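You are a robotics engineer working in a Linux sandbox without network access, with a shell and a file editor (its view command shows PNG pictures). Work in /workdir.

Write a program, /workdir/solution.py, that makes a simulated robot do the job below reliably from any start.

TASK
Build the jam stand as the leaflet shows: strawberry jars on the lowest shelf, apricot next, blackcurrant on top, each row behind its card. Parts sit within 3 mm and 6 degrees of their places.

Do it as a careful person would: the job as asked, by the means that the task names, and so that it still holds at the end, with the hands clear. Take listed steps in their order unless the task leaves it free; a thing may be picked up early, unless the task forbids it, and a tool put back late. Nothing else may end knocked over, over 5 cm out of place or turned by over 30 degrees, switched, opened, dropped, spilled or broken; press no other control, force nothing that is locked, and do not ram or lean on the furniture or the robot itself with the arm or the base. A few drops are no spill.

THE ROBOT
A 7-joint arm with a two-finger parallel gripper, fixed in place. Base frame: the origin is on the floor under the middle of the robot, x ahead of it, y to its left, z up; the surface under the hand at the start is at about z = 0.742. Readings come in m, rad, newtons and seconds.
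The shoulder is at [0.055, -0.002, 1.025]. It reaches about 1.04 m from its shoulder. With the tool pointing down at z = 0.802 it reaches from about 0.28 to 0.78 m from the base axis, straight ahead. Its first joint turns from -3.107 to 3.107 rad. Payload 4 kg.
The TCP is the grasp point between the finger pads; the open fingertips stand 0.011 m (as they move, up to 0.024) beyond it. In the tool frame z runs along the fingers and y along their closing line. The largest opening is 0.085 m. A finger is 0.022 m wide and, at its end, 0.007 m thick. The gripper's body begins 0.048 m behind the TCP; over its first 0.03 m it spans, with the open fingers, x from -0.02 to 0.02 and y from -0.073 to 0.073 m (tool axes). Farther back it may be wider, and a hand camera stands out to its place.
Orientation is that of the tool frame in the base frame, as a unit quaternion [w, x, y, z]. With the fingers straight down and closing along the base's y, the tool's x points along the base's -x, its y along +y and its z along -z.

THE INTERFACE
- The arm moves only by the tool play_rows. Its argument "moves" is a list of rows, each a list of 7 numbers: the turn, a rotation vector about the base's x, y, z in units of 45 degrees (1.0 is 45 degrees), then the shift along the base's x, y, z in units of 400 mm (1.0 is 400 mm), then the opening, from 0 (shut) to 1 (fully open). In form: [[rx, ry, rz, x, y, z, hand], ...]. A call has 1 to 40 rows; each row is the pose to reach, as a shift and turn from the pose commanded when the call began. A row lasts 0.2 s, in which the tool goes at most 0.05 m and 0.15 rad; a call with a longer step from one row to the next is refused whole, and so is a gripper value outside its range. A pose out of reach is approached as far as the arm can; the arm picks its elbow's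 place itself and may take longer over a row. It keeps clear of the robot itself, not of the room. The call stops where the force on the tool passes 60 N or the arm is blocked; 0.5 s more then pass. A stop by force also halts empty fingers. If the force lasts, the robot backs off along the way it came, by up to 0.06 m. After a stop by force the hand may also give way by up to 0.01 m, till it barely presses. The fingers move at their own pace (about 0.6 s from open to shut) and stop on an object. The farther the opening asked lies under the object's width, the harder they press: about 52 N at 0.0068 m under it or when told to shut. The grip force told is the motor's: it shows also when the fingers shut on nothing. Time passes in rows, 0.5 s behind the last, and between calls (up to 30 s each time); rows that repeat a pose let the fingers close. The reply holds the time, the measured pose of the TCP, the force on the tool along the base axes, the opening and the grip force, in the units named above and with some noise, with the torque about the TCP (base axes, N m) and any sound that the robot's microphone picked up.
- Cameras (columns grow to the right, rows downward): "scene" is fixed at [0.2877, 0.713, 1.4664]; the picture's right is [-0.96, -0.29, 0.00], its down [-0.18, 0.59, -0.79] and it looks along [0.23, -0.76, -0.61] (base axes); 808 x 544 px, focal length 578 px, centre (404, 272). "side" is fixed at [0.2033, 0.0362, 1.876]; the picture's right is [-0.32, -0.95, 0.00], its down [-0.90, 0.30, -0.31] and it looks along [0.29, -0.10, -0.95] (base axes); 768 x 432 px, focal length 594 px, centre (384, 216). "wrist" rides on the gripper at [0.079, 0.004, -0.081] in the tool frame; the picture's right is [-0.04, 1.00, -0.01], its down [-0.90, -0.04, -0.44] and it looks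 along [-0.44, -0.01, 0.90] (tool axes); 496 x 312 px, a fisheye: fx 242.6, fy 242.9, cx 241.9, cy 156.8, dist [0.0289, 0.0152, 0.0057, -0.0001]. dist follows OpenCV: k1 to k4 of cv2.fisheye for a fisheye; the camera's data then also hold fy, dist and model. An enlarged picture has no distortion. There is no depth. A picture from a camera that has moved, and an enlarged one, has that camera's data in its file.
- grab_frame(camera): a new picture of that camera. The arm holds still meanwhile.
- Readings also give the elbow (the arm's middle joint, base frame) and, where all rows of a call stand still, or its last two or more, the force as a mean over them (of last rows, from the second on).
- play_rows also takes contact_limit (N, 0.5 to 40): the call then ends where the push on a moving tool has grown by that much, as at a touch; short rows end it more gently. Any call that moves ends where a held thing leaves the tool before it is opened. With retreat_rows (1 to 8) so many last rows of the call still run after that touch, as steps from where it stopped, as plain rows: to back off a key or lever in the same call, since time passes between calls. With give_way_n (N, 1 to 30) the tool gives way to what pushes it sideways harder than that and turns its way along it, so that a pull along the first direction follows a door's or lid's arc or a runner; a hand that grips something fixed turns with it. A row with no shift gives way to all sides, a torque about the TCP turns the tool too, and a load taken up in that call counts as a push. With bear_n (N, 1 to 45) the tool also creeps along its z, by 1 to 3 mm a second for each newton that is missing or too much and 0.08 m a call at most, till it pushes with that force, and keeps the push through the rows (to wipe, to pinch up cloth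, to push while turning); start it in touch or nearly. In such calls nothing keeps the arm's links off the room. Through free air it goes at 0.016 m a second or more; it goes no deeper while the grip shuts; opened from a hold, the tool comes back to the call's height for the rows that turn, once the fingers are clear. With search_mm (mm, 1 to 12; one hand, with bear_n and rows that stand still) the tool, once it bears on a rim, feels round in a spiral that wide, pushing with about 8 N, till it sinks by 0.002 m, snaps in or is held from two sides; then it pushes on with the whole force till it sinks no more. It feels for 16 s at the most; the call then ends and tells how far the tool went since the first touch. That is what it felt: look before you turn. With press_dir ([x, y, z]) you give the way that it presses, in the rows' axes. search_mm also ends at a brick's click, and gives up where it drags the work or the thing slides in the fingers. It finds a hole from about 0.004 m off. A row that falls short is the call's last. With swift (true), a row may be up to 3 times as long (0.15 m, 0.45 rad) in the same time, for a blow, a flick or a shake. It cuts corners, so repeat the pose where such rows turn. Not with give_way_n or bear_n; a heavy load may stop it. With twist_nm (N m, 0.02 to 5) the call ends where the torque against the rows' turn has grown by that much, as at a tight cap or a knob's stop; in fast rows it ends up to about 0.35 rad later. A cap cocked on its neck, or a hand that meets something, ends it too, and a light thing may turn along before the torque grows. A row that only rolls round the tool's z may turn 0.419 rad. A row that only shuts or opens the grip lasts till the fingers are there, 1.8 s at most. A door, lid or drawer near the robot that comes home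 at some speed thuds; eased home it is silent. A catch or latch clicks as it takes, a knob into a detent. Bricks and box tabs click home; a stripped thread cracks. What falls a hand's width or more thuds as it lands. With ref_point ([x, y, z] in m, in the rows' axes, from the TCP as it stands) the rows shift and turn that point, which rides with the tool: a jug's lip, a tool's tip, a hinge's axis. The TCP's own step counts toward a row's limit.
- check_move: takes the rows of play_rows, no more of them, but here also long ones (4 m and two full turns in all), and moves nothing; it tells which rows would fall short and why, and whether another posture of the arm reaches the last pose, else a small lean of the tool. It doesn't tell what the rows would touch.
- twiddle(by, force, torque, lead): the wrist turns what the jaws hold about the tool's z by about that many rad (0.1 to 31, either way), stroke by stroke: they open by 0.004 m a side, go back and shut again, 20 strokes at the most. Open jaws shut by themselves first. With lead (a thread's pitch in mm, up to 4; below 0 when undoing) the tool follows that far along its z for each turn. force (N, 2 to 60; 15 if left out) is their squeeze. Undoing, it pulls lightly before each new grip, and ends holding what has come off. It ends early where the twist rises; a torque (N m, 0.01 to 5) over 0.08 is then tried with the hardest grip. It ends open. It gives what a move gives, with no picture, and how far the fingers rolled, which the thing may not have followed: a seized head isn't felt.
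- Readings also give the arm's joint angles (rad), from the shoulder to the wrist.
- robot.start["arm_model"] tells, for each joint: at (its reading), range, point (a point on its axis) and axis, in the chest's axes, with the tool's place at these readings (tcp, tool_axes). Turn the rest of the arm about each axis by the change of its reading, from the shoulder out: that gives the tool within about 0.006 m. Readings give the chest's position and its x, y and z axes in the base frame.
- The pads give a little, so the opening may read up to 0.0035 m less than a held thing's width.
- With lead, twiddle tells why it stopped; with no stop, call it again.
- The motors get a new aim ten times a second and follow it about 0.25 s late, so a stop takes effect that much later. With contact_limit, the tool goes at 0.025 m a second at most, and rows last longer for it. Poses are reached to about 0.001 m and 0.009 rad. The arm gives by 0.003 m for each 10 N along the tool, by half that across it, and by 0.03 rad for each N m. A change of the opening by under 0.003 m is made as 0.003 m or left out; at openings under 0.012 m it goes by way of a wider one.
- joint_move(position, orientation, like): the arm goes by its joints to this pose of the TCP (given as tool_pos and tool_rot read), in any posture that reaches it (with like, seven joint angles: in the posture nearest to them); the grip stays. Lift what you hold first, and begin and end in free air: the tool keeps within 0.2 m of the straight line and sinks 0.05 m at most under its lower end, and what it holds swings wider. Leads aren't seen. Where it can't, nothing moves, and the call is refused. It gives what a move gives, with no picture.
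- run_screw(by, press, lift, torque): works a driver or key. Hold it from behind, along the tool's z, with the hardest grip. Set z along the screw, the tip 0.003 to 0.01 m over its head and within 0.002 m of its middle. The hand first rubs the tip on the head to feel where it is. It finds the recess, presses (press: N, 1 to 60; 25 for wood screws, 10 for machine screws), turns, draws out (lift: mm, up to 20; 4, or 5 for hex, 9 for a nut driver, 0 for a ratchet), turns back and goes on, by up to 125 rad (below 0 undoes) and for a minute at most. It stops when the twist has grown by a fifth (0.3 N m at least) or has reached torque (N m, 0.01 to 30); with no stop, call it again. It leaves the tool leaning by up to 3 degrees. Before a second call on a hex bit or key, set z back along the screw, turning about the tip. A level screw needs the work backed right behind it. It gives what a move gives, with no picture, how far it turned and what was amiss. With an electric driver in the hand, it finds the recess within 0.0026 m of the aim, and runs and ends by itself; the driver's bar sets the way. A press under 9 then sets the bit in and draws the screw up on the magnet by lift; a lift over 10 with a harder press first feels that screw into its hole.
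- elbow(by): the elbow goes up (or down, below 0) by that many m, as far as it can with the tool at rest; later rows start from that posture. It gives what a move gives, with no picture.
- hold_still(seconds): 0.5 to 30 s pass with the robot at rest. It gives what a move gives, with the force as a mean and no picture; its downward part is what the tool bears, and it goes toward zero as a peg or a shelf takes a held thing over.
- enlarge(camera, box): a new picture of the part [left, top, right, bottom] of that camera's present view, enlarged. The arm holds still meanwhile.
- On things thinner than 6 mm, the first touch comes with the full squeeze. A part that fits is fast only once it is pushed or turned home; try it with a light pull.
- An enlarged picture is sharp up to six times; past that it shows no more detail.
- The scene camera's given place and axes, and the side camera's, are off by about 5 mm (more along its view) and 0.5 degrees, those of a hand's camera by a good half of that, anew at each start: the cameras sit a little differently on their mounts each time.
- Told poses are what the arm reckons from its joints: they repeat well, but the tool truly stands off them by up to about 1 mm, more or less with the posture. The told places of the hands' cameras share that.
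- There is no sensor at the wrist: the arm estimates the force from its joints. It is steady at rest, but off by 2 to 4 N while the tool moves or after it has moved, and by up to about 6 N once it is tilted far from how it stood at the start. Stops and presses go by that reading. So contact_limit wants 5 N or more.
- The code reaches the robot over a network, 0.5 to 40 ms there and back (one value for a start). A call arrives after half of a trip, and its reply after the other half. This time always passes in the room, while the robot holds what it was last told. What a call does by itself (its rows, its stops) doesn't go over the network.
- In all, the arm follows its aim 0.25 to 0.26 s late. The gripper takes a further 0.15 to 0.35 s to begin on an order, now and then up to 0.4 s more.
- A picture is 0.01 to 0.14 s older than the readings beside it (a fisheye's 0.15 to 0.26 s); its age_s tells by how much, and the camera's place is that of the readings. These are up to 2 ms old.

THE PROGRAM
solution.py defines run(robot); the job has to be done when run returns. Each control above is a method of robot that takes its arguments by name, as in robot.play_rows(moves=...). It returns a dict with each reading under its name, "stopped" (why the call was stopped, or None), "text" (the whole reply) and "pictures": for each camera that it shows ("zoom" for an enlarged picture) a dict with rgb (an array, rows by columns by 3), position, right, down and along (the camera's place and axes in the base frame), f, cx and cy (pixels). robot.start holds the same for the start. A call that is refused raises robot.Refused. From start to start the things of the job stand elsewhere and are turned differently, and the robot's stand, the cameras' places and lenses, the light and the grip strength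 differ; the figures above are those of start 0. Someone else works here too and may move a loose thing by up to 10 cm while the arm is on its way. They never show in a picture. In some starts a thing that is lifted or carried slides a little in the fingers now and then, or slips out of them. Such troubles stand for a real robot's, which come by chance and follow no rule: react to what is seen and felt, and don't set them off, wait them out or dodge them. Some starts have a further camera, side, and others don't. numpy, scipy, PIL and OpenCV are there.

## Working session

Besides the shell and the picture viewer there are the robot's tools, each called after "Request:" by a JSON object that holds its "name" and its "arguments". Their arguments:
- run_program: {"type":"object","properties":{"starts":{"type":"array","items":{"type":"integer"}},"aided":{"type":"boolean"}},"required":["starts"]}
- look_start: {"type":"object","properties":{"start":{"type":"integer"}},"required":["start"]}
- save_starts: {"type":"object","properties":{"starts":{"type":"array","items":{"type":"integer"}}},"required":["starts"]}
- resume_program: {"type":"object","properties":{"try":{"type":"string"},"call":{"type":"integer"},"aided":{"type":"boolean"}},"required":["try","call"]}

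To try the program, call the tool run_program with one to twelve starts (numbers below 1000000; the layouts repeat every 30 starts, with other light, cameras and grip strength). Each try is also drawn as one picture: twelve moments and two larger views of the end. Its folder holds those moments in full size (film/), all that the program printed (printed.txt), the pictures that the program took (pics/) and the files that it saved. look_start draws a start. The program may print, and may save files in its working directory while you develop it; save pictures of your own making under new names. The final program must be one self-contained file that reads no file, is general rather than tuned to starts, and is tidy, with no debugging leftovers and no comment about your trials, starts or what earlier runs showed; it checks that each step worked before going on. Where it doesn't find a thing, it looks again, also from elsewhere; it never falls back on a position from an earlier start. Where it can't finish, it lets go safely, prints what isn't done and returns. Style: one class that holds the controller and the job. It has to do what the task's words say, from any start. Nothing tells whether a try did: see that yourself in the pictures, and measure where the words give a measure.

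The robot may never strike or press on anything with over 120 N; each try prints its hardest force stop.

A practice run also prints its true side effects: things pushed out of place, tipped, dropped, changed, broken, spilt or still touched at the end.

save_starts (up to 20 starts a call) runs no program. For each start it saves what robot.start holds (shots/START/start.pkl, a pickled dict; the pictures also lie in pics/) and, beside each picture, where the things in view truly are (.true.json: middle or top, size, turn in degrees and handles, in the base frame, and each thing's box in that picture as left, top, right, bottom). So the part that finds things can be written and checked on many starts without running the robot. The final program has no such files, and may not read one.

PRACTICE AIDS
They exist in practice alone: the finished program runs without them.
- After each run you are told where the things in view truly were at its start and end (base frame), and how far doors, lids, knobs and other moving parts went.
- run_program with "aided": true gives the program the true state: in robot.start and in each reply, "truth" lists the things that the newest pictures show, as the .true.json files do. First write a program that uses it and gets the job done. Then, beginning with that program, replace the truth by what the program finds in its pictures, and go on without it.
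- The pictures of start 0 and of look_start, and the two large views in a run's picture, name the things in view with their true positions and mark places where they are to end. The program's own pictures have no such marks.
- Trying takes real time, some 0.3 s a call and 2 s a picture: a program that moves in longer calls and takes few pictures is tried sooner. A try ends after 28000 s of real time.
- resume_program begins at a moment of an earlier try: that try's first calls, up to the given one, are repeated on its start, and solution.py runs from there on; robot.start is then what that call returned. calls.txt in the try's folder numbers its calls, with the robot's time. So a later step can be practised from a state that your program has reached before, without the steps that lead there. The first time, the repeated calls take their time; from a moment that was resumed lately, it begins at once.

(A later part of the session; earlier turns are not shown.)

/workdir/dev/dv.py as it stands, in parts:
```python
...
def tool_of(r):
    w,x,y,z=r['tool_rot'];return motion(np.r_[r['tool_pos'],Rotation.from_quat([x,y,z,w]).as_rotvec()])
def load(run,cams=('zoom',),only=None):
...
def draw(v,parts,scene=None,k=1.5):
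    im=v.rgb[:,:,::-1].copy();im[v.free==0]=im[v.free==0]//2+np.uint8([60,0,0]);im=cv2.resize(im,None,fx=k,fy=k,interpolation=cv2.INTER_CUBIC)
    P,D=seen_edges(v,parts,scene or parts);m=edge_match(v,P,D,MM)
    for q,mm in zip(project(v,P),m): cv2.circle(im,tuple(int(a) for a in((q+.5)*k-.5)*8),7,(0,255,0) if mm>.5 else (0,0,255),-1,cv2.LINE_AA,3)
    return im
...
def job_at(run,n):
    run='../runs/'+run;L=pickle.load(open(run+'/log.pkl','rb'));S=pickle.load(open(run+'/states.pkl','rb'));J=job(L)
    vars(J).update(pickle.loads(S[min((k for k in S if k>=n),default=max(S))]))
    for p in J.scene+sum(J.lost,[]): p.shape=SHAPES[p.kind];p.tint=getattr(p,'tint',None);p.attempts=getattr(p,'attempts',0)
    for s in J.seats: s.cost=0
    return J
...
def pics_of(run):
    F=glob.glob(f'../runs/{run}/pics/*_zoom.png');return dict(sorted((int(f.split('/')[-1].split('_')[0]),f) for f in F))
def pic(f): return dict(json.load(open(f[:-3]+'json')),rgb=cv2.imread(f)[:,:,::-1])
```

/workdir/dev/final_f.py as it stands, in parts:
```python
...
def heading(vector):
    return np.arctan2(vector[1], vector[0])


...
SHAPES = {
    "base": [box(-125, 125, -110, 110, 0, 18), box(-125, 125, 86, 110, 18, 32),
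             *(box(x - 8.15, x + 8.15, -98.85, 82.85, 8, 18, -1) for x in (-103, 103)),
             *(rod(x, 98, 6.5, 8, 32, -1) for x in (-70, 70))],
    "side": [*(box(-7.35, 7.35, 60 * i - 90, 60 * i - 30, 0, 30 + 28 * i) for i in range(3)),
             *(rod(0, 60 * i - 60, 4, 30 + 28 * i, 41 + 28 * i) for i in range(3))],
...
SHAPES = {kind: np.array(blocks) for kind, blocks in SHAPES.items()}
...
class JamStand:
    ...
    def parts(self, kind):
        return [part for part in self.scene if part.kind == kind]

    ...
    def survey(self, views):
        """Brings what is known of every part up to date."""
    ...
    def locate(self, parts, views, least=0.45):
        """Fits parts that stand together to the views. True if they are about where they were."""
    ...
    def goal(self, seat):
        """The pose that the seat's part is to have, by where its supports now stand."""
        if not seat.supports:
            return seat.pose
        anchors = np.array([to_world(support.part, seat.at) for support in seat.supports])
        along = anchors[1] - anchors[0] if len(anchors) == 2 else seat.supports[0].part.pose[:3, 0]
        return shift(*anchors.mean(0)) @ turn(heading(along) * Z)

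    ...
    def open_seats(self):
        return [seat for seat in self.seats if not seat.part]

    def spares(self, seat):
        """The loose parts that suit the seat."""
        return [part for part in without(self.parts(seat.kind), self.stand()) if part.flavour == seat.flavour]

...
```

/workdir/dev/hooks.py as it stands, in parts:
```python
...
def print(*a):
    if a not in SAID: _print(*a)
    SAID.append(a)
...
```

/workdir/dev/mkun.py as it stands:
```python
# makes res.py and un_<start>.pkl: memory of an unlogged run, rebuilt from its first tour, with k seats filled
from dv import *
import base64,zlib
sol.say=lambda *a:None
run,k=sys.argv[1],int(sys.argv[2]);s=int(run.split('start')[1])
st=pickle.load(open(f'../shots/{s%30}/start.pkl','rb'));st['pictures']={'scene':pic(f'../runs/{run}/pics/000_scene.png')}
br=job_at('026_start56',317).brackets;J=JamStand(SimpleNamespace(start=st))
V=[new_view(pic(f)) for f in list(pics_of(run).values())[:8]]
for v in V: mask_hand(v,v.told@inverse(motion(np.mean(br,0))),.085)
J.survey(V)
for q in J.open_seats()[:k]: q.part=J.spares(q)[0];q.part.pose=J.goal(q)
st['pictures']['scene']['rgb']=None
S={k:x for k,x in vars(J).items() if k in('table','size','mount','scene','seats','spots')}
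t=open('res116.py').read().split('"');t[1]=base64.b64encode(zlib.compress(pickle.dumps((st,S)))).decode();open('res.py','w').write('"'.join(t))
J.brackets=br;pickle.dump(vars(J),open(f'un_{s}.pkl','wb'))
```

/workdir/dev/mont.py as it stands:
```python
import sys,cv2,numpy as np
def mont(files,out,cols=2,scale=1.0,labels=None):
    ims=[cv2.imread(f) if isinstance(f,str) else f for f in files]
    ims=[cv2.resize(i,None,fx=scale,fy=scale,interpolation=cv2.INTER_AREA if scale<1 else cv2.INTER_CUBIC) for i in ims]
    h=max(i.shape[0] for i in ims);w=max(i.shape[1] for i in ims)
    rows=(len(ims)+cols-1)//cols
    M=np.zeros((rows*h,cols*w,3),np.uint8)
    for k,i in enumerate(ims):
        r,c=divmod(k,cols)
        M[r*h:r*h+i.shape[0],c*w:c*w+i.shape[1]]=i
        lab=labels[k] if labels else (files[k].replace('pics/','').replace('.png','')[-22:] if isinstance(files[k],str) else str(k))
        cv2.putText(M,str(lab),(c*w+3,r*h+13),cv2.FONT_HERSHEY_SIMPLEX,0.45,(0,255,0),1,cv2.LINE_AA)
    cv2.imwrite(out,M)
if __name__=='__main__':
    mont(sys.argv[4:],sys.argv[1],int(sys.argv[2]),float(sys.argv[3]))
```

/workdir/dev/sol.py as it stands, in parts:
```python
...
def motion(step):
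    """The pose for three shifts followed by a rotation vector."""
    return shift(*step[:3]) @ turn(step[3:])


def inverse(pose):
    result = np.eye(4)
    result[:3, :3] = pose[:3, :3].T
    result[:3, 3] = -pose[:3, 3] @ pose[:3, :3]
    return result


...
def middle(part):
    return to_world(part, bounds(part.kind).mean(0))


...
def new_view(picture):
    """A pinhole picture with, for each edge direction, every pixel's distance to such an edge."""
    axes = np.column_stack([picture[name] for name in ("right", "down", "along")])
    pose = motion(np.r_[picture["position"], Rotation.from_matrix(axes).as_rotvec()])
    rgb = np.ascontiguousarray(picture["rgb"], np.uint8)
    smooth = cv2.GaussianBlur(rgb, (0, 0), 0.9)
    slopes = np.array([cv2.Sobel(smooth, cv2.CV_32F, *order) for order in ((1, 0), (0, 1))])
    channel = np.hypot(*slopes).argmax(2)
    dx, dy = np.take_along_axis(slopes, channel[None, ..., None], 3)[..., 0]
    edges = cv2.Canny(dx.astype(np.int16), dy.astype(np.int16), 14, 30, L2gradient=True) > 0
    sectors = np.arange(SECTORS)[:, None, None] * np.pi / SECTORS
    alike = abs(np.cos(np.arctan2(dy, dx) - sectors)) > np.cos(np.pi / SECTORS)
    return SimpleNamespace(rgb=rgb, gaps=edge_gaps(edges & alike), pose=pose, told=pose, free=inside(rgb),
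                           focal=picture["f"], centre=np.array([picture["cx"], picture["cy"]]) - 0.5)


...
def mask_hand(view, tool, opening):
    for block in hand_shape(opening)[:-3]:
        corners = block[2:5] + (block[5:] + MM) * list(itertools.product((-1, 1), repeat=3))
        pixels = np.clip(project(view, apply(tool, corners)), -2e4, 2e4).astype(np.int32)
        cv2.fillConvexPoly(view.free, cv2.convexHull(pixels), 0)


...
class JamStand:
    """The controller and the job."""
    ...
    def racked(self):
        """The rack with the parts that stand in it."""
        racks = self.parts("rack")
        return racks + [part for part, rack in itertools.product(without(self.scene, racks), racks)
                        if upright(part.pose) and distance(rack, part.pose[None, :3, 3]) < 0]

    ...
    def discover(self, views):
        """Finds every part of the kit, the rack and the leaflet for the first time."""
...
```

View /workdir/runs/049_start179/film.png

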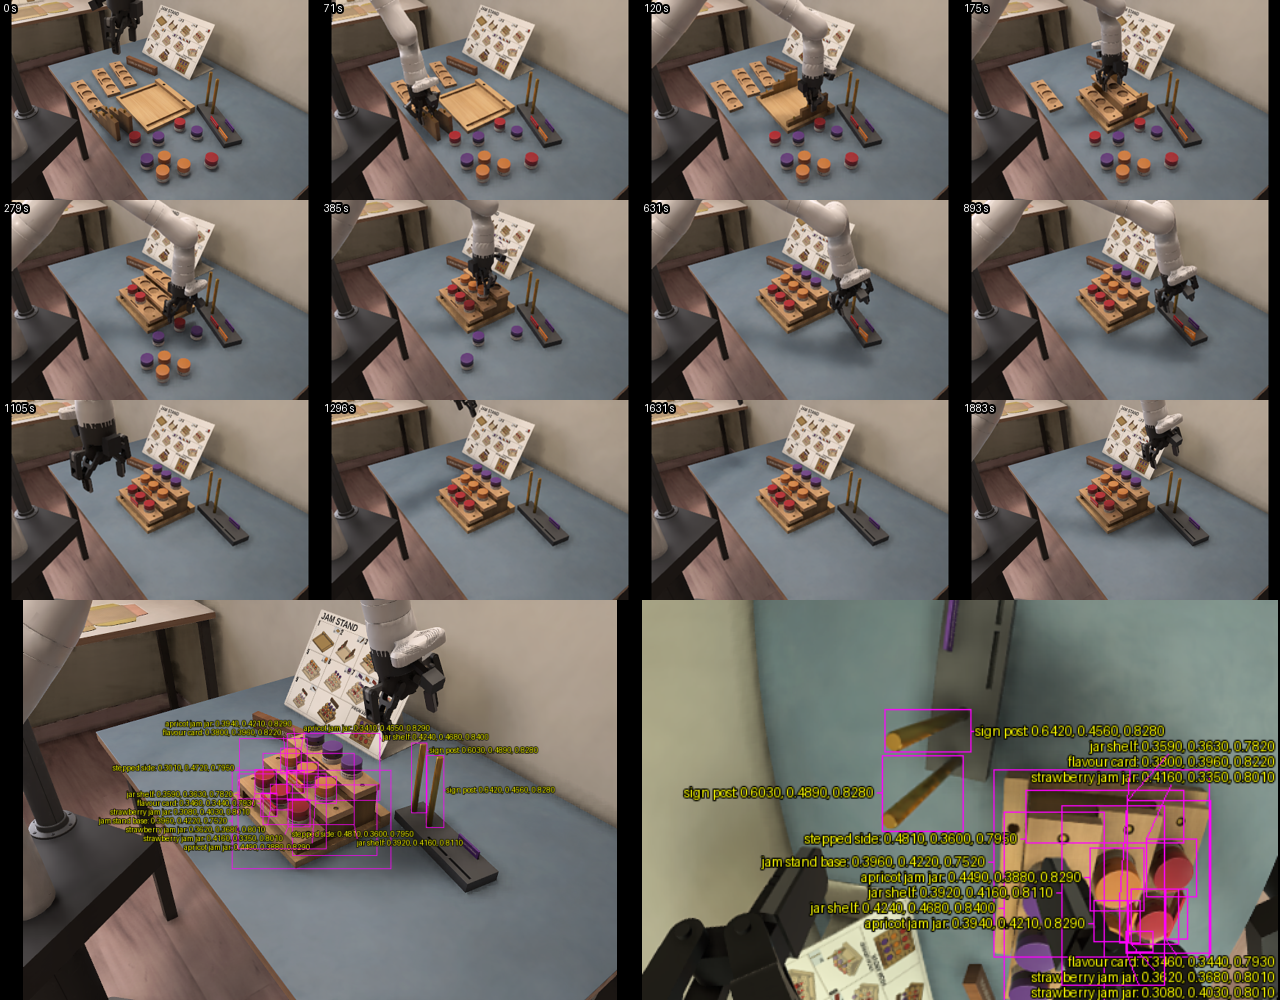

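```bash
cd /workdir/dev; export OMP_NUM_THREADS=1 OPENBLAS_NUM_THREADS=1; python3 - <<'E'
from dv import *
run='049_start179'
P=pics_of(run);T=[l.split()[:2] for l in open(f'../runs/{run}/calls.txt') if 'enlarge' in l]
print(' '.join('%d:%s%s'%(i,t[0],str((np.array(json.load(open(f[:-4]+'.json'))['position'])*100).round().astype(int).tolist()).replace(' ','')) for i,((k,f),t) in enumerate(zip(P.items(),T)) if 52<i<125 and json.load(open(f[:-4]+'.json'))['position'][2]<1.14))
E
```

```text
61:353[56,46,108] 62:356[62,36,108] 63:359[68,27,96] 64:362[64,37,97] 65:365[62,35,88] 74:401[56,46,108] 75:404[62,37,108] 76:407[69,29,96] 77:410[65,39,97] 86:439[56,46,108] 87:442[62,37,108] 88:445[70,29,96] 89:448[65,39,97] 90:451[64,35,89] 91:463[34,43,97] 92:471[31,38,97] 93:474[66,32,97] 94:483[43,28,94] 95:491[35,27,94] 112:547[56,46,108] 113:550[62,37,108]
```

```bash
cd /workdir/dev; export OMP_NUM_THREADS=1 OPENBLAS_NUM_THREADS=1; grep -n enlarge ../runs/049_start179/calls.txt | sed -n 51,54p | tr '\n' ';'; sed -n '314,328p;365,378p' ../runs/049_start179/calls.txt | tr '\n' ';'; python3 mkun.py 049_start179 14; cp res.py res179.py; python3 - <<'E'
from dv import *
run='049_start179'
P=list(pics_of(run).values())
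J=JamStand(SimpleNamespace(start=pickle.load(open('../shots/29/start.pkl','rb'))));vars(J).update(pickle.load(open('un_179.pkl','rb')))
print(J.table,J.size,[(p.kind,middle(p)) for p in J.racked()])
ims=[]
for i in (52,65,90):
    v=new_view(pic(P[i]));v.pose=v.told@J.mount;ims.append(draw(v,J.racked(),k=1.05))
mont(ims,'a.png',3)
E
```

```text
305:305 473.8 s enlarge;313:313 485.6 s enlarge;316:316 513.3 s enlarge;328:328 530.6 s enlarge;314 512.3 s play_rows;315 513.3 s hold_still;316 513.3 s enlarge;317 516.4 s play_rows;318 517.4 s hold_still;319 518.7 s play_rows;320 519.8 s play_rows;321 520.8 s hold_still;322 522.3 s play_rows;323 523.5 s play_rows;324 524.6 s play_rows;325 526.7 s play_rows;326 529.5 s play_rows;327 530.6 s hold_still;328 530.6 s enlarge;365 657.6 s enlarge;366 661.0 s play_rows;367 662.0 s hold_still;368 662.9 s play_rows;369 664.1 s play_rows;370 665.1 s hold_still;371 666.0 s play_rows;372 667.1 s play_rows;373 669.2 s play_rows;374 672.1 s play_rows;375 673.1 s hold_still;376 673.1 s enlarge;377 675.2 s play_rows;378 676.3 s hold_still;Traceback (most recent call last):
  File "/workdir/dev/mkun.py", line 10, in <module>
    J.survey(V)
    ~~~~~~~~^^^
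  File "/workdir/dev/sol.py", line 1195, in survey
    if self.follow(group, views) if group[1:] else self.find_again(group[0], views):
                                                   ~~~~~~~~~~~~~~~^^^^^^^^^^^^^^^^^
  File "/workdir/dev/sol.py", line 1066, in find_again
    near = self.close_ups(guess)
  File "/workdir/dev/sol.py", line 950, in close_ups
    self.travel(pose)
    ~~~~~~~~~~~^^^^^^
  File "/workdir/dev/sol.py", line 892, in travel
    arrived = self.play(self.route(pose))
  File "/workdir/dev/sol.py", line 753, in play
    self.read(self.robot.play_rows(moves=rows, **options))
              ^^^^^^^^^^^^^^^^^^^^
AttributeError: 'types.SimpleNamespace' object has no attribute 'play_rows'
Traceback (most recent call last):
  File "<stdin>", line 4, in <module>
FileNotFoundError: [Errno 2] No such file or directory: 'un_179.pkl'
```

View /workdir/dev/a.png

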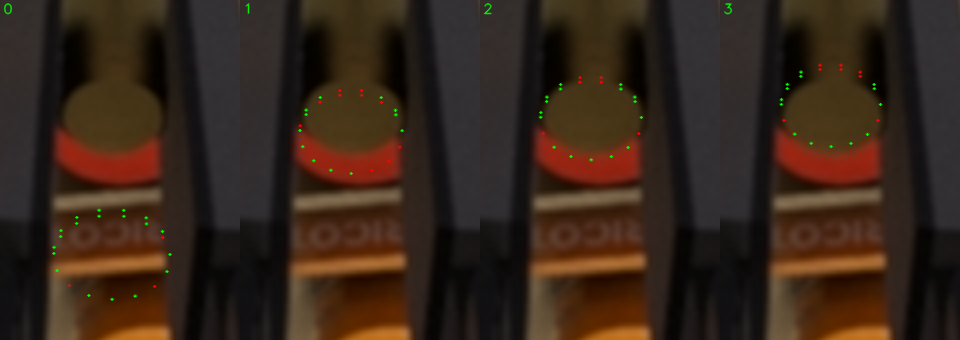

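Request:
{"name": "save_starts", "arguments": {"starts": [179]}}

```text
shots/179: start.pkl, pics/000_scene.true.json, pics/000_wrist.true.json, pics/000_side.true.json
```

```bash
cd /workdir/dev; export OMP_NUM_THREADS=1 OPENBLAS_NUM_THREADS=1; cat > un.py <<'E'
from dv import *
def cam(p):
    M=np.eye(4);M[:3,:3]=np.array([p['right'],p['down'],p['along']]).T;M[:3,3]=p['position'];return M
class Un:
    def __init__(s,run):
        s.st=st=pickle.load(open('../shots/%s/start.pkl'%run.split('start')[1],'rb'));s.P=list(pics_of(run).values());s.J=JamStand(SimpleNamespace(start=st))
        s0=pickle.load(open('../runs/026_start56/log.pkl','rb'))[0][2]
        s.B=inverse(tool_of(st))@cam(st['pictures']['wrist'])@inverse(inverse(tool_of(s0))@cam(s0['pictures']['wrist']))@motion(np.mean(job_at('026_start56',317).brackets,0))
    def V(s,i,w=.085):
        v=new_view(pic(s.P[i]));v.tool=v.told@inverse(s.B);v.pose=v.told@s.J.mount;mask_hand(v,v.tool,w);return v
E
python3 - <<'E'
from un import *
U=Un('049_start179');J=U.J
print([(i,(np.array(pic(f)['position'])*100).round().astype(int).tolist()) for i,f in enumerate(U.P) if 7<i<13 or 48<i<54])
sol.say=lambda *a: 'base view' in a[0] or print(*a)
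J.discover([U.V(i) for i in range(8)]);print([g[0].kind for g in J.lost])
print(J.table,J.size,[(p.kind,middle(p)) for p in J.racked()]);pickle.dump(vars(J),open('un_179.pkl','wb'))
mont([draw(U.V(i),J.racked(),k=1.05) for i in (52,65,90)],'a.png',3)
E
```

```text
[(8, [35, 19, 96]), (9, [35, 19, 98]), (10, [35, 54, 94]), (11, [35, 54, 97]), (12, [39, 23, 95]), (49, [52, 31, 89]), (50, [49, 52, 100]), (51, [49, 52, 99]), (52, [63, 34, 89]), (53, [36, 11, 116])]
  scatter [0.103 0.09  0.225 0.112 0.098 0.059]
adjust 6 0.735816099853449 1.0270639728094038 [-0.523 -1.972  2.372  5.742 -3.78   3.554]
find shelf 3 [0.839 0.837 0.818 0.46  0.457 0.451 0.442]
  scatter [0.111 0.079 0.244 0.168 0.139 0.123]
adjust 8 0.7357116371449138 1.0274319069515103 [-0.723 -2.956  2.506  3.578 -3.276  3.723]
find side 2 [0.718 0.704 0.39  0.365 0.342 0.297]
find rack 1 [0.704 0.305 0.235 0.232 0.216]
find sign 1 [0.808 0.368 0.366 0.362 0.333]
find jar 9 [0.731 0.73  0.712 0.704 0.702 0.687 0.615 0.611 0.602 0.317 0.306 0.287 0.257]
  scatter [0.084 0.116 0.264 0.301 0.204 0.256]
adjust 8 0.7361597736642622 1.0269809400261163 [-0.63  -2.567  2.229  4.274 -3.69   3.41 ]
scene camera 0.8037402071946834 [ 2.174 -4.475  2.848  0.463 -0.312  2.503]
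find easel 1 [0.725 0.375 0.366 0.363 0.361 0.352 0.337 0.329 0.325 0.309 0.273 0.271 0.27 ]
[]
0.7361597736642622 1.0269809400261163 [('rack', array([0.665, 0.414, 0.747])), ('post', array([0.6  , 0.487, 0.829])), ('post', array([0.634, 0.449, 0.829])), ('card', array([0.712, 0.395, 0.762])), ('card', array([0.656, 0.39 , 0.762])), ('card', array([0.699, 0.341, 0.762]))]
```

View /workdir/dev/a.png

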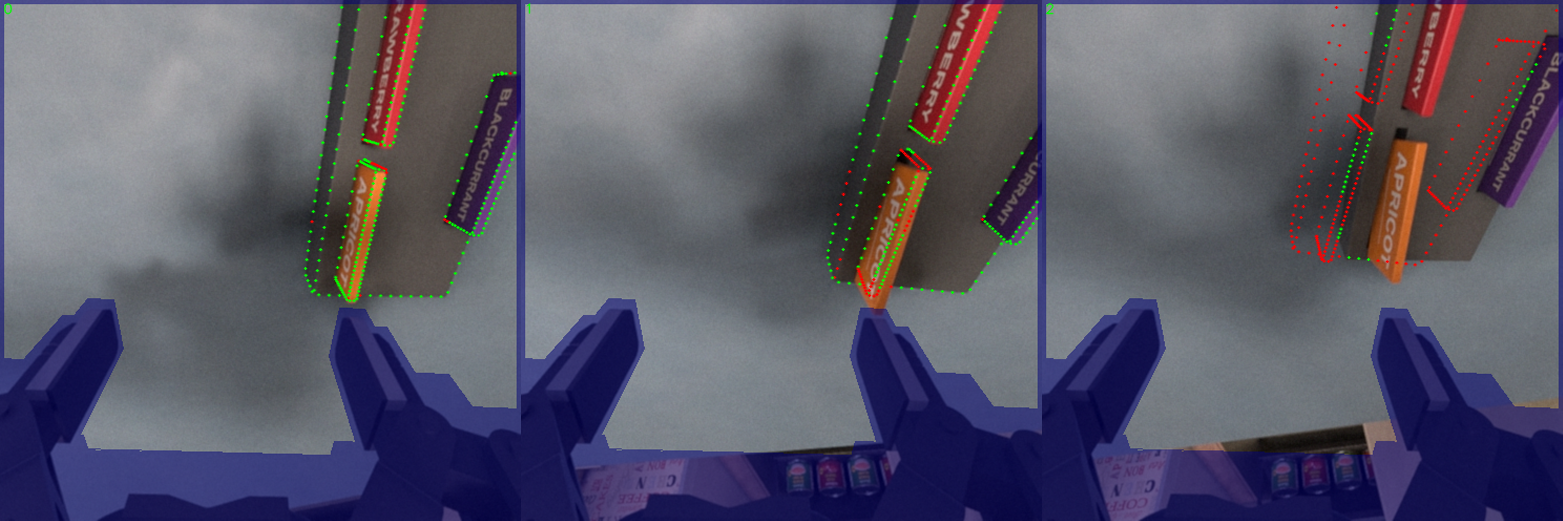

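```bash
cd /workdir/dev; cmp ../solution.py final_f.py && echo f; export OMP_NUM_THREADS=1 OPENBLAS_NUM_THREADS=1; cat > r179.py <<'E'
from un import *
U=Un('049_start179');J=U.J;vars(J).update(pickle.load(open('un_179.pkl','rb')))
for p in J.scene: p.shape=SHAPES[p.kind]
sol.say=lambda *a:None
J.survey([U.V(i) for i in range(8)])
for q in J.open_seats()[:14]: q.part=J.spares(q)[0];q.part.pose=J.goal(q)
sol.say=lambda *a: (a[0]=='search' or a[0]=='find' or len(a)>1 and isinstance(a[1],str) and a[1] in('card','rack','post')) and print(*a)
cards={c.flavour:c for c in J.parts('card')};rack,=J.parts('rack')
def show(): print('  STATE rack',middle(rack),round(heading(rack.pose[:3,0]),3),[(k[0],(middle(c)*1000).round(),c.pose[2,:3].round(2)) for k,c in cards.items()])
def rnd(first,near):
    it=iter(near);J.close_ups=lambda p:[U.V(next(it)),U.V(next(it))]
    print('== tour',first)
    try: J.survey([U.V(i) for i in range(first,first+8)])
    except (Trouble,StopIteration) as t: print('T',t)
    del J.close_ups;show();pickle.dump(vars(J),open(f'un_179_{first}.pkl','wb'))
if __name__=='__main__':
    show();c=cards['apricot']
    c.attempts=1;rnd(53,range(61,65));J.locate([c],[U.V(65)],.3);show();ims=[draw(U.V(65),[c],J.scene,k=1.05)]
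    c.attempts=2;rnd(66,range(74,78));rnd(78,range(86,90));ims+=[draw(U.V(90),[rack,*cards.values()],k=1.05)]
    mont(ims,'a.png',3)
E
python3 r179.py | cut -c1-260
```

```text
fTraceback (most recent call last):
  File "/workdir/dev/r179.py", line 5, in <module>
    J.survey([U.V(i) for i in range(8)])
    ~~~~~~~~^^^^^^^^^^^^^^^^^^^^^^^^^^^^
  File "/workdir/dev/sol.py", line 1195, in survey
    if self.follow(group, views) if group[1:] else self.find_again(group[0], views):
                                                   ~~~~~~~~~~~~~~~^^^^^^^^^^^^^^^^^
  File "/workdir/dev/sol.py", line 1066, in find_again
    near = self.close_ups(guess)
  File "/workdir/dev/sol.py", line 950, in close_ups
    self.travel(pose)
    ~~~~~~~~~~~^^^^^^
  File "/workdir/dev/sol.py", line 892, in travel
    arrived = self.play(self.route(pose))
  File "/workdir/dev/sol.py", line 753, in play
    self.read(self.robot.play_rows(moves=rows, **options))
              ^^^^^^^^^^^^^^^^^^^^
AttributeError: 'types.SimpleNamespace' object has no attribute 'play_rows'
```

View /workdir/dev/a.png

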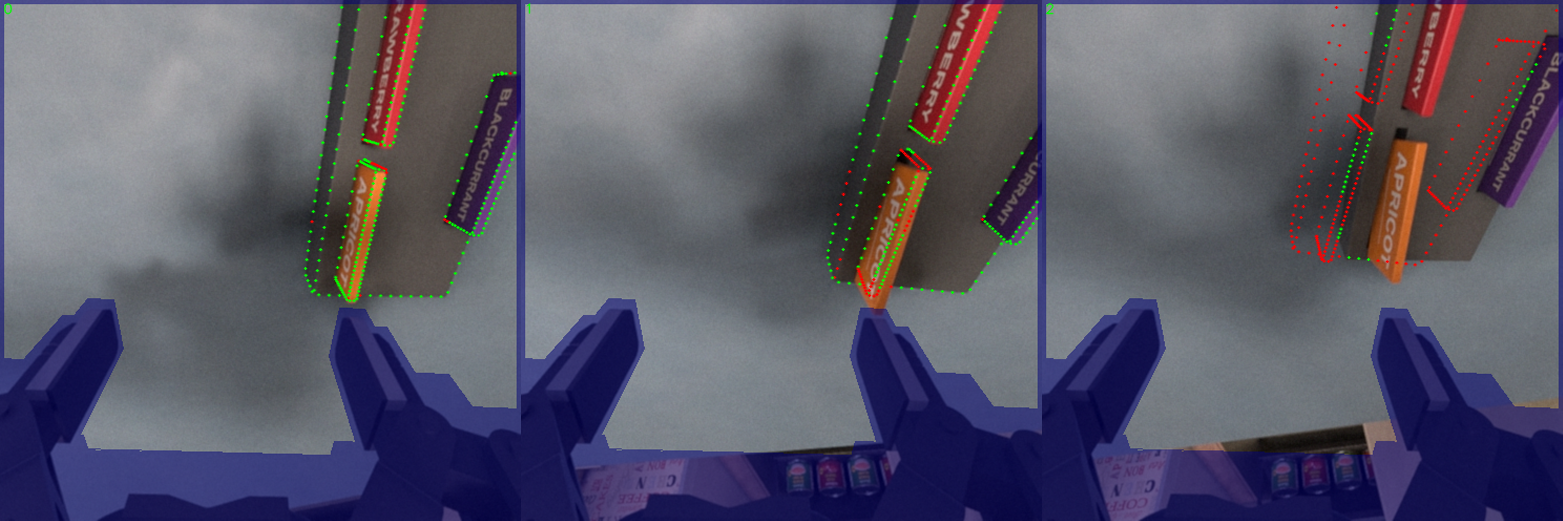

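```bash
cd /workdir; cmp solution.py dev/final_f.py && echo same; ls; ls dev | head -100; cat dev/fin2.py
```

```text
same
dev
pics
runs
shots
solution.py
start0
a.png
a0.png
a1.png
a12.png
a19.png
a2.png
a21.png
a3.png
a4.png
a6.png
b.png
b19.png
b3.png
b6.png
build.py
c.png
cases.pkl
ct.py
cv1.py
cv2_.py
cv3.py
dj.py
dj2.py
dj3.py
dj4.py
dj5.py
dj6.py
drop.py
drop2.py
drop3.py
drop4.py
drop5.py
drop6.py
drop7.py
drop8.py
dv.py
e1.py
e2.py
ed.py
explore_base.py
few.py
fin.py
fin2.py
final_a.py
final_b.py
final_c.py
final_d.py
final_e.py
final_f.py
g2.py
g3.py
geofit.py
gset.pkl
gset.py
gt.py
gt2.py
gt3.py
gv.py
hooks.py
ht.py
ims.pkl
job_survey.py
lint.py
mc.py
mc1.py
mc2.py
mc3.py
mc4.py
mk116.py
mkres.py
mkun.py
mont.py
noend.py
o1.txt
o2.txt
old1
old2
old3
old4
old5
old6
old7
old8
ot.py
p128.py
p134.py
p1_geometry.py
p2_vision.py
p3_motion.py
p4_see.py
p5_job.py
pk.py
pk2.py
ps.pkl
ps0.py
ps1.py
ps2.py
r179.py
rep.py
# crops of the finished stand from the last tour of unaided runs: fin2.py views run...
from dv import *
ims=[];lab=[]
for r in sys.argv[2:]:
    F=sorted(glob.glob(f'../runs/{r}/pics/*_zoom.png'),key=lambda f:int(f.split('/')[-1].split('_')[0]))[-8:]
    V=[new_view(dict(json.load(open(f[:-3]+'json')),rgb=cv2.imread(f)[:,:,::-1])) for f in F]
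    F0=sorted(glob.glob(f'../runs/{r}/pics/*_zoom.png'),key=lambda f:int(f.split('/')[-1].split('_')[0]))
    b=truth(int(r.split('start')[1]))[0];c3=to_world(b,[0,0,.09]);C=[]
    for v in V:
        c=project(v,c3);rr=v.focal*0.18/((c3-v.pose[:3,3])@v.pose[:3,2]);k=160/rr
        C.append((np.linalg.norm(c-[248,200])-150*(unit(v.pose[:3,3]-c3)@-b.pose[:3,1]),cv2.warpAffine(v.rgb[:,:,::-1].copy(),np.array([[k,0,160-k*c[0]],[0,k,160-k*c[1]]]),(320,320),flags=cv2.INTER_CUBIC)))
    C.sort(key=lambda c:c[0]);ims+=[c[1] for c in C[:int(sys.argv[1])]];lab+=[r[9:]]*int(sys.argv[1])
mont(ims,'a.png',4,1,lab)
```

```bash
cd /workdir; ls -d runs/* 2>/dev/null | tail -30; ls -d */ ; cat dev/un.py; cat dev/r179.py
```

```text
runs/042_start138
runs/042_start139
runs/042_start140
runs/042_start141
runs/045_start131
runs/046_start124
runs/047_start142
runs/047_start143
runs/047_start144
runs/047_start145
runs/047_start146
runs/047_start147
runs/047_start148
runs/047_start149
runs/047_start150
runs/047_start151
runs/047_start154
runs/047_start158
runs/048_start152
runs/048_start153
runs/049_start164
runs/049_start172
runs/049_start173
runs/049_start174
runs/049_start175
runs/049_start176
runs/049_start177
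runs/049_start178
runs/049_start179
runs/049_start184
dev/
pics/
runs/
shots/
start0/
from dv import *
def cam(p):
    M=np.eye(4);M[:3,:3]=np.array([p['right'],p['down'],p['along']]).T;M[:3,3]=p['position'];return M
class Un:
    def __init__(s,run):
        s.st=st=pickle.load(open('../shots/%s/start.pkl'%run.split('start')[1],'rb'));s.P=list(pics_of(run).values());s.J=JamStand(SimpleNamespace(start=st))
        s0=pickle.load(open('../runs/026_start56/log.pkl','rb'))[0][2]
        s.B=inverse(tool_of(st))@cam(st['pictures']['wrist'])@inverse(inverse(tool_of(s0))@cam(s0['pictures']['wrist']))@motion(np.mean(job_at('026_start56',317).brackets,0))
    def V(s,i,w=.085):
        v=new_view(pic(s.P[i]));v.tool=v.told@inverse(s.B);v.pose=v.told@s.J.mount;mask_hand(v,v.tool,w);return v
from un import *
U=Un('049_start179');J=U.J;vars(J).update(pickle.load(open('un_179.pkl','rb')))
for p in J.scene: p.shape=SHAPES[p.kind]
sol.say=lambda *a:None
J.survey([U.V(i) for i in range(8)])
for q in J.open_seats()[:14]: q.part=J.spares(q)[0];q.part.pose=J.goal(q)
sol.say=lambda *a: (a[0]=='search' or a[0]=='find' or len(a)>1 and isinstance(a[1],str) and a[1] in('card','rack','post')) and print(*a)
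cards={c.flavour:c for c in J.parts('card')};rack,=J.parts('rack')
def show(): print('  STATE rack',middle(rack),round(heading(rack.pose[:3,0]),3),[(k[0],(middle(c)*1000).round(),c.pose[2,:3].round(2)) for k,c in cards.items()])
def rnd(first,near):
    it=iter(near);J.close_ups=lambda p:[U.V(next(it)),U.V(next(it))]
    print('== tour',first)
    try: J.survey([U.V(i) for i in range(first,first+8)])
    except (Trouble,StopIteration) as t: print('T',t)
    del J.close_ups;show();pickle.dump(vars(J),open(f'un_179_{first}.pkl','wb'))
if __name__=='__main__':
    show();c=cards['apricot']
    c.attempts=1;rnd(53,range(61,65));J.locate([c],[U.V(65)],.3);show();ims=[draw(U.V(65),[c],J.scene,k=1.05)]
    c.attempts=2;rnd(66,range(74,78));rnd(78,range(86,90));ims+=[draw(U.V(90),[rack,*cards.values()],k=1.05)]
    mont(ims,'a.png',3)
```

```bash
cd /workdir/dev; export OMP_NUM_THREADS=1 OPENBLAS_NUM_THREADS=1; cat dv.py; ls ../shots | tr '\n' ' '; time python3 fin2.py 1 048_start152 048_start153 049_start164 049_start172 049_start173 049_start174 049_start175 049_start176 049_start177 049_start178 049_start179 049_start184
```

```text
from sol import *
import sol,pickle,glob,json,time,sys
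from mont import mont
np.set_printoptions(precision=3,suppress=True,linewidth=170)
def tool_of(r):
    w,x,y,z=r['tool_rot'];return motion(np.r_[r['tool_pos'],Rotation.from_quat([x,y,z,w]).as_rotvec()])
def load(run,cams=('zoom',),only=None):
    L=pickle.load(open(run+'/log.pkl','rb'));V=[];F={c:iter(sorted(glob.glob(f'{run}/pics/*_{c}.png'),key=lambda f:int(f.split('/')[-1].split('_')[0]))) for c in cams}
    for i,(n,kw,r) in enumerate(L):
        if 'tool_pos' in r: last=r
        for c,p in r['pictures'].items():
            if c in cams: f=next(F[c],None)
            if c in cams and f and (only is None or i in only):
                p=dict(p,rgb=cv2.imread(f)[:,:,::-1]);v=new_view(p);v.tool=tool_of(last);v.opening=last['grip_width'];v.n=i
                if kw.get('camera')=='wrist': mask_hand(v,v.tool,v.opening)
                V.append(v)
    for c,p in L[0][2]['pictures'].items():
        f=glob.glob(f'{run}/pics/000_{c}.png')
        if f: p['rgb']=cv2.imread(f[0])[:,:,::-1]
    return V,L
KIND={'jam stand base':'base','stepped side':'side','sign post':'post','jar shelf':'shelf','flavour card':'card'}
def truth(s):
    T=json.load(open(f'../shots/{s%30}/pics/000_scene.true.json'))['things'];sc=[t for t in T if 'base' in t['name']][0]['size'][0]/.25
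    return [new_part(KIND.get(t['name'],'jar'),shift(*t['centre'][:2],t['foot_top_z'][0])@turn(np.radians(t['yaw'])*Z),sc) for t in T]
def draw(v,parts,scene=None,k=1.5):
    im=v.rgb[:,:,::-1].copy();im[v.free==0]=im[v.free==0]//2+np.uint8([60,0,0]);im=cv2.resize(im,None,fx=k,fy=k,interpolation=cv2.INTER_CUBIC)
    P,D=seen_edges(v,parts,scene or parts);m=edge_match(v,P,D,MM)
    for q,mm in zip(project(v,P),m): cv2.circle(im,tuple(int(a) for a in((q+.5)*k-.5)*8),7,(0,255,0) if mm>.5 else (0,0,255),-1,cv2.LINE_AA,3)
    return im
def job(L): return JamStand(SimpleNamespace(start=L[0][2]))
def job_at(run,n):
    run='../runs/'+run;L=pickle.load(open(run+'/log.pkl','rb'));S=pickle.load(open(run+'/states.pkl','rb'));J=job(L)
    vars(J).update(pickle.loads(S[min((k for k in S if k>=n),default=max(S))]))
    for p in J.scene+sum(J.lost,[]): p.shape=SHAPES[p.kind];p.tint=getattr(p,'tint',None);p.attempts=getattr(p,'attempts',0)
    for s in J.seats: s.cost=0
    return J
def with_backdrop(run,n):
    J=job_at(run,n);V,_=load('../runs/'+run,only=range(28));V=V[:8];J0=job_at(run,V[-1].n+1)
    for v in V: v.pose=v.told@J0.mount
    J.backdrop=[unexplained(v,J0.scene) for v in V];return J
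def views_at(J,run,ns):
    V,_=load('../runs/'+run,only=ns)
    for v in V: v.pose=v.told@J.mount
    return V
def pics_of(run):
    F=glob.glob(f'../runs/{run}/pics/*_zoom.png');return dict(sorted((int(f.split('/')[-1].split('_')[0]),f) for f in F))
def pic(f): return dict(json.load(open(f[:-3]+'json')),rgb=cv2.imread(f)[:,:,::-1])
0 1 10 11 12 128 13 134 14 15 16 17 179 18 19 2 20 21 22 23 24 25 26 27 28 29 3 4 5 6 7 8 9 
real	0m8.308s
user	0m7.870s
sys	0m0.571s
```

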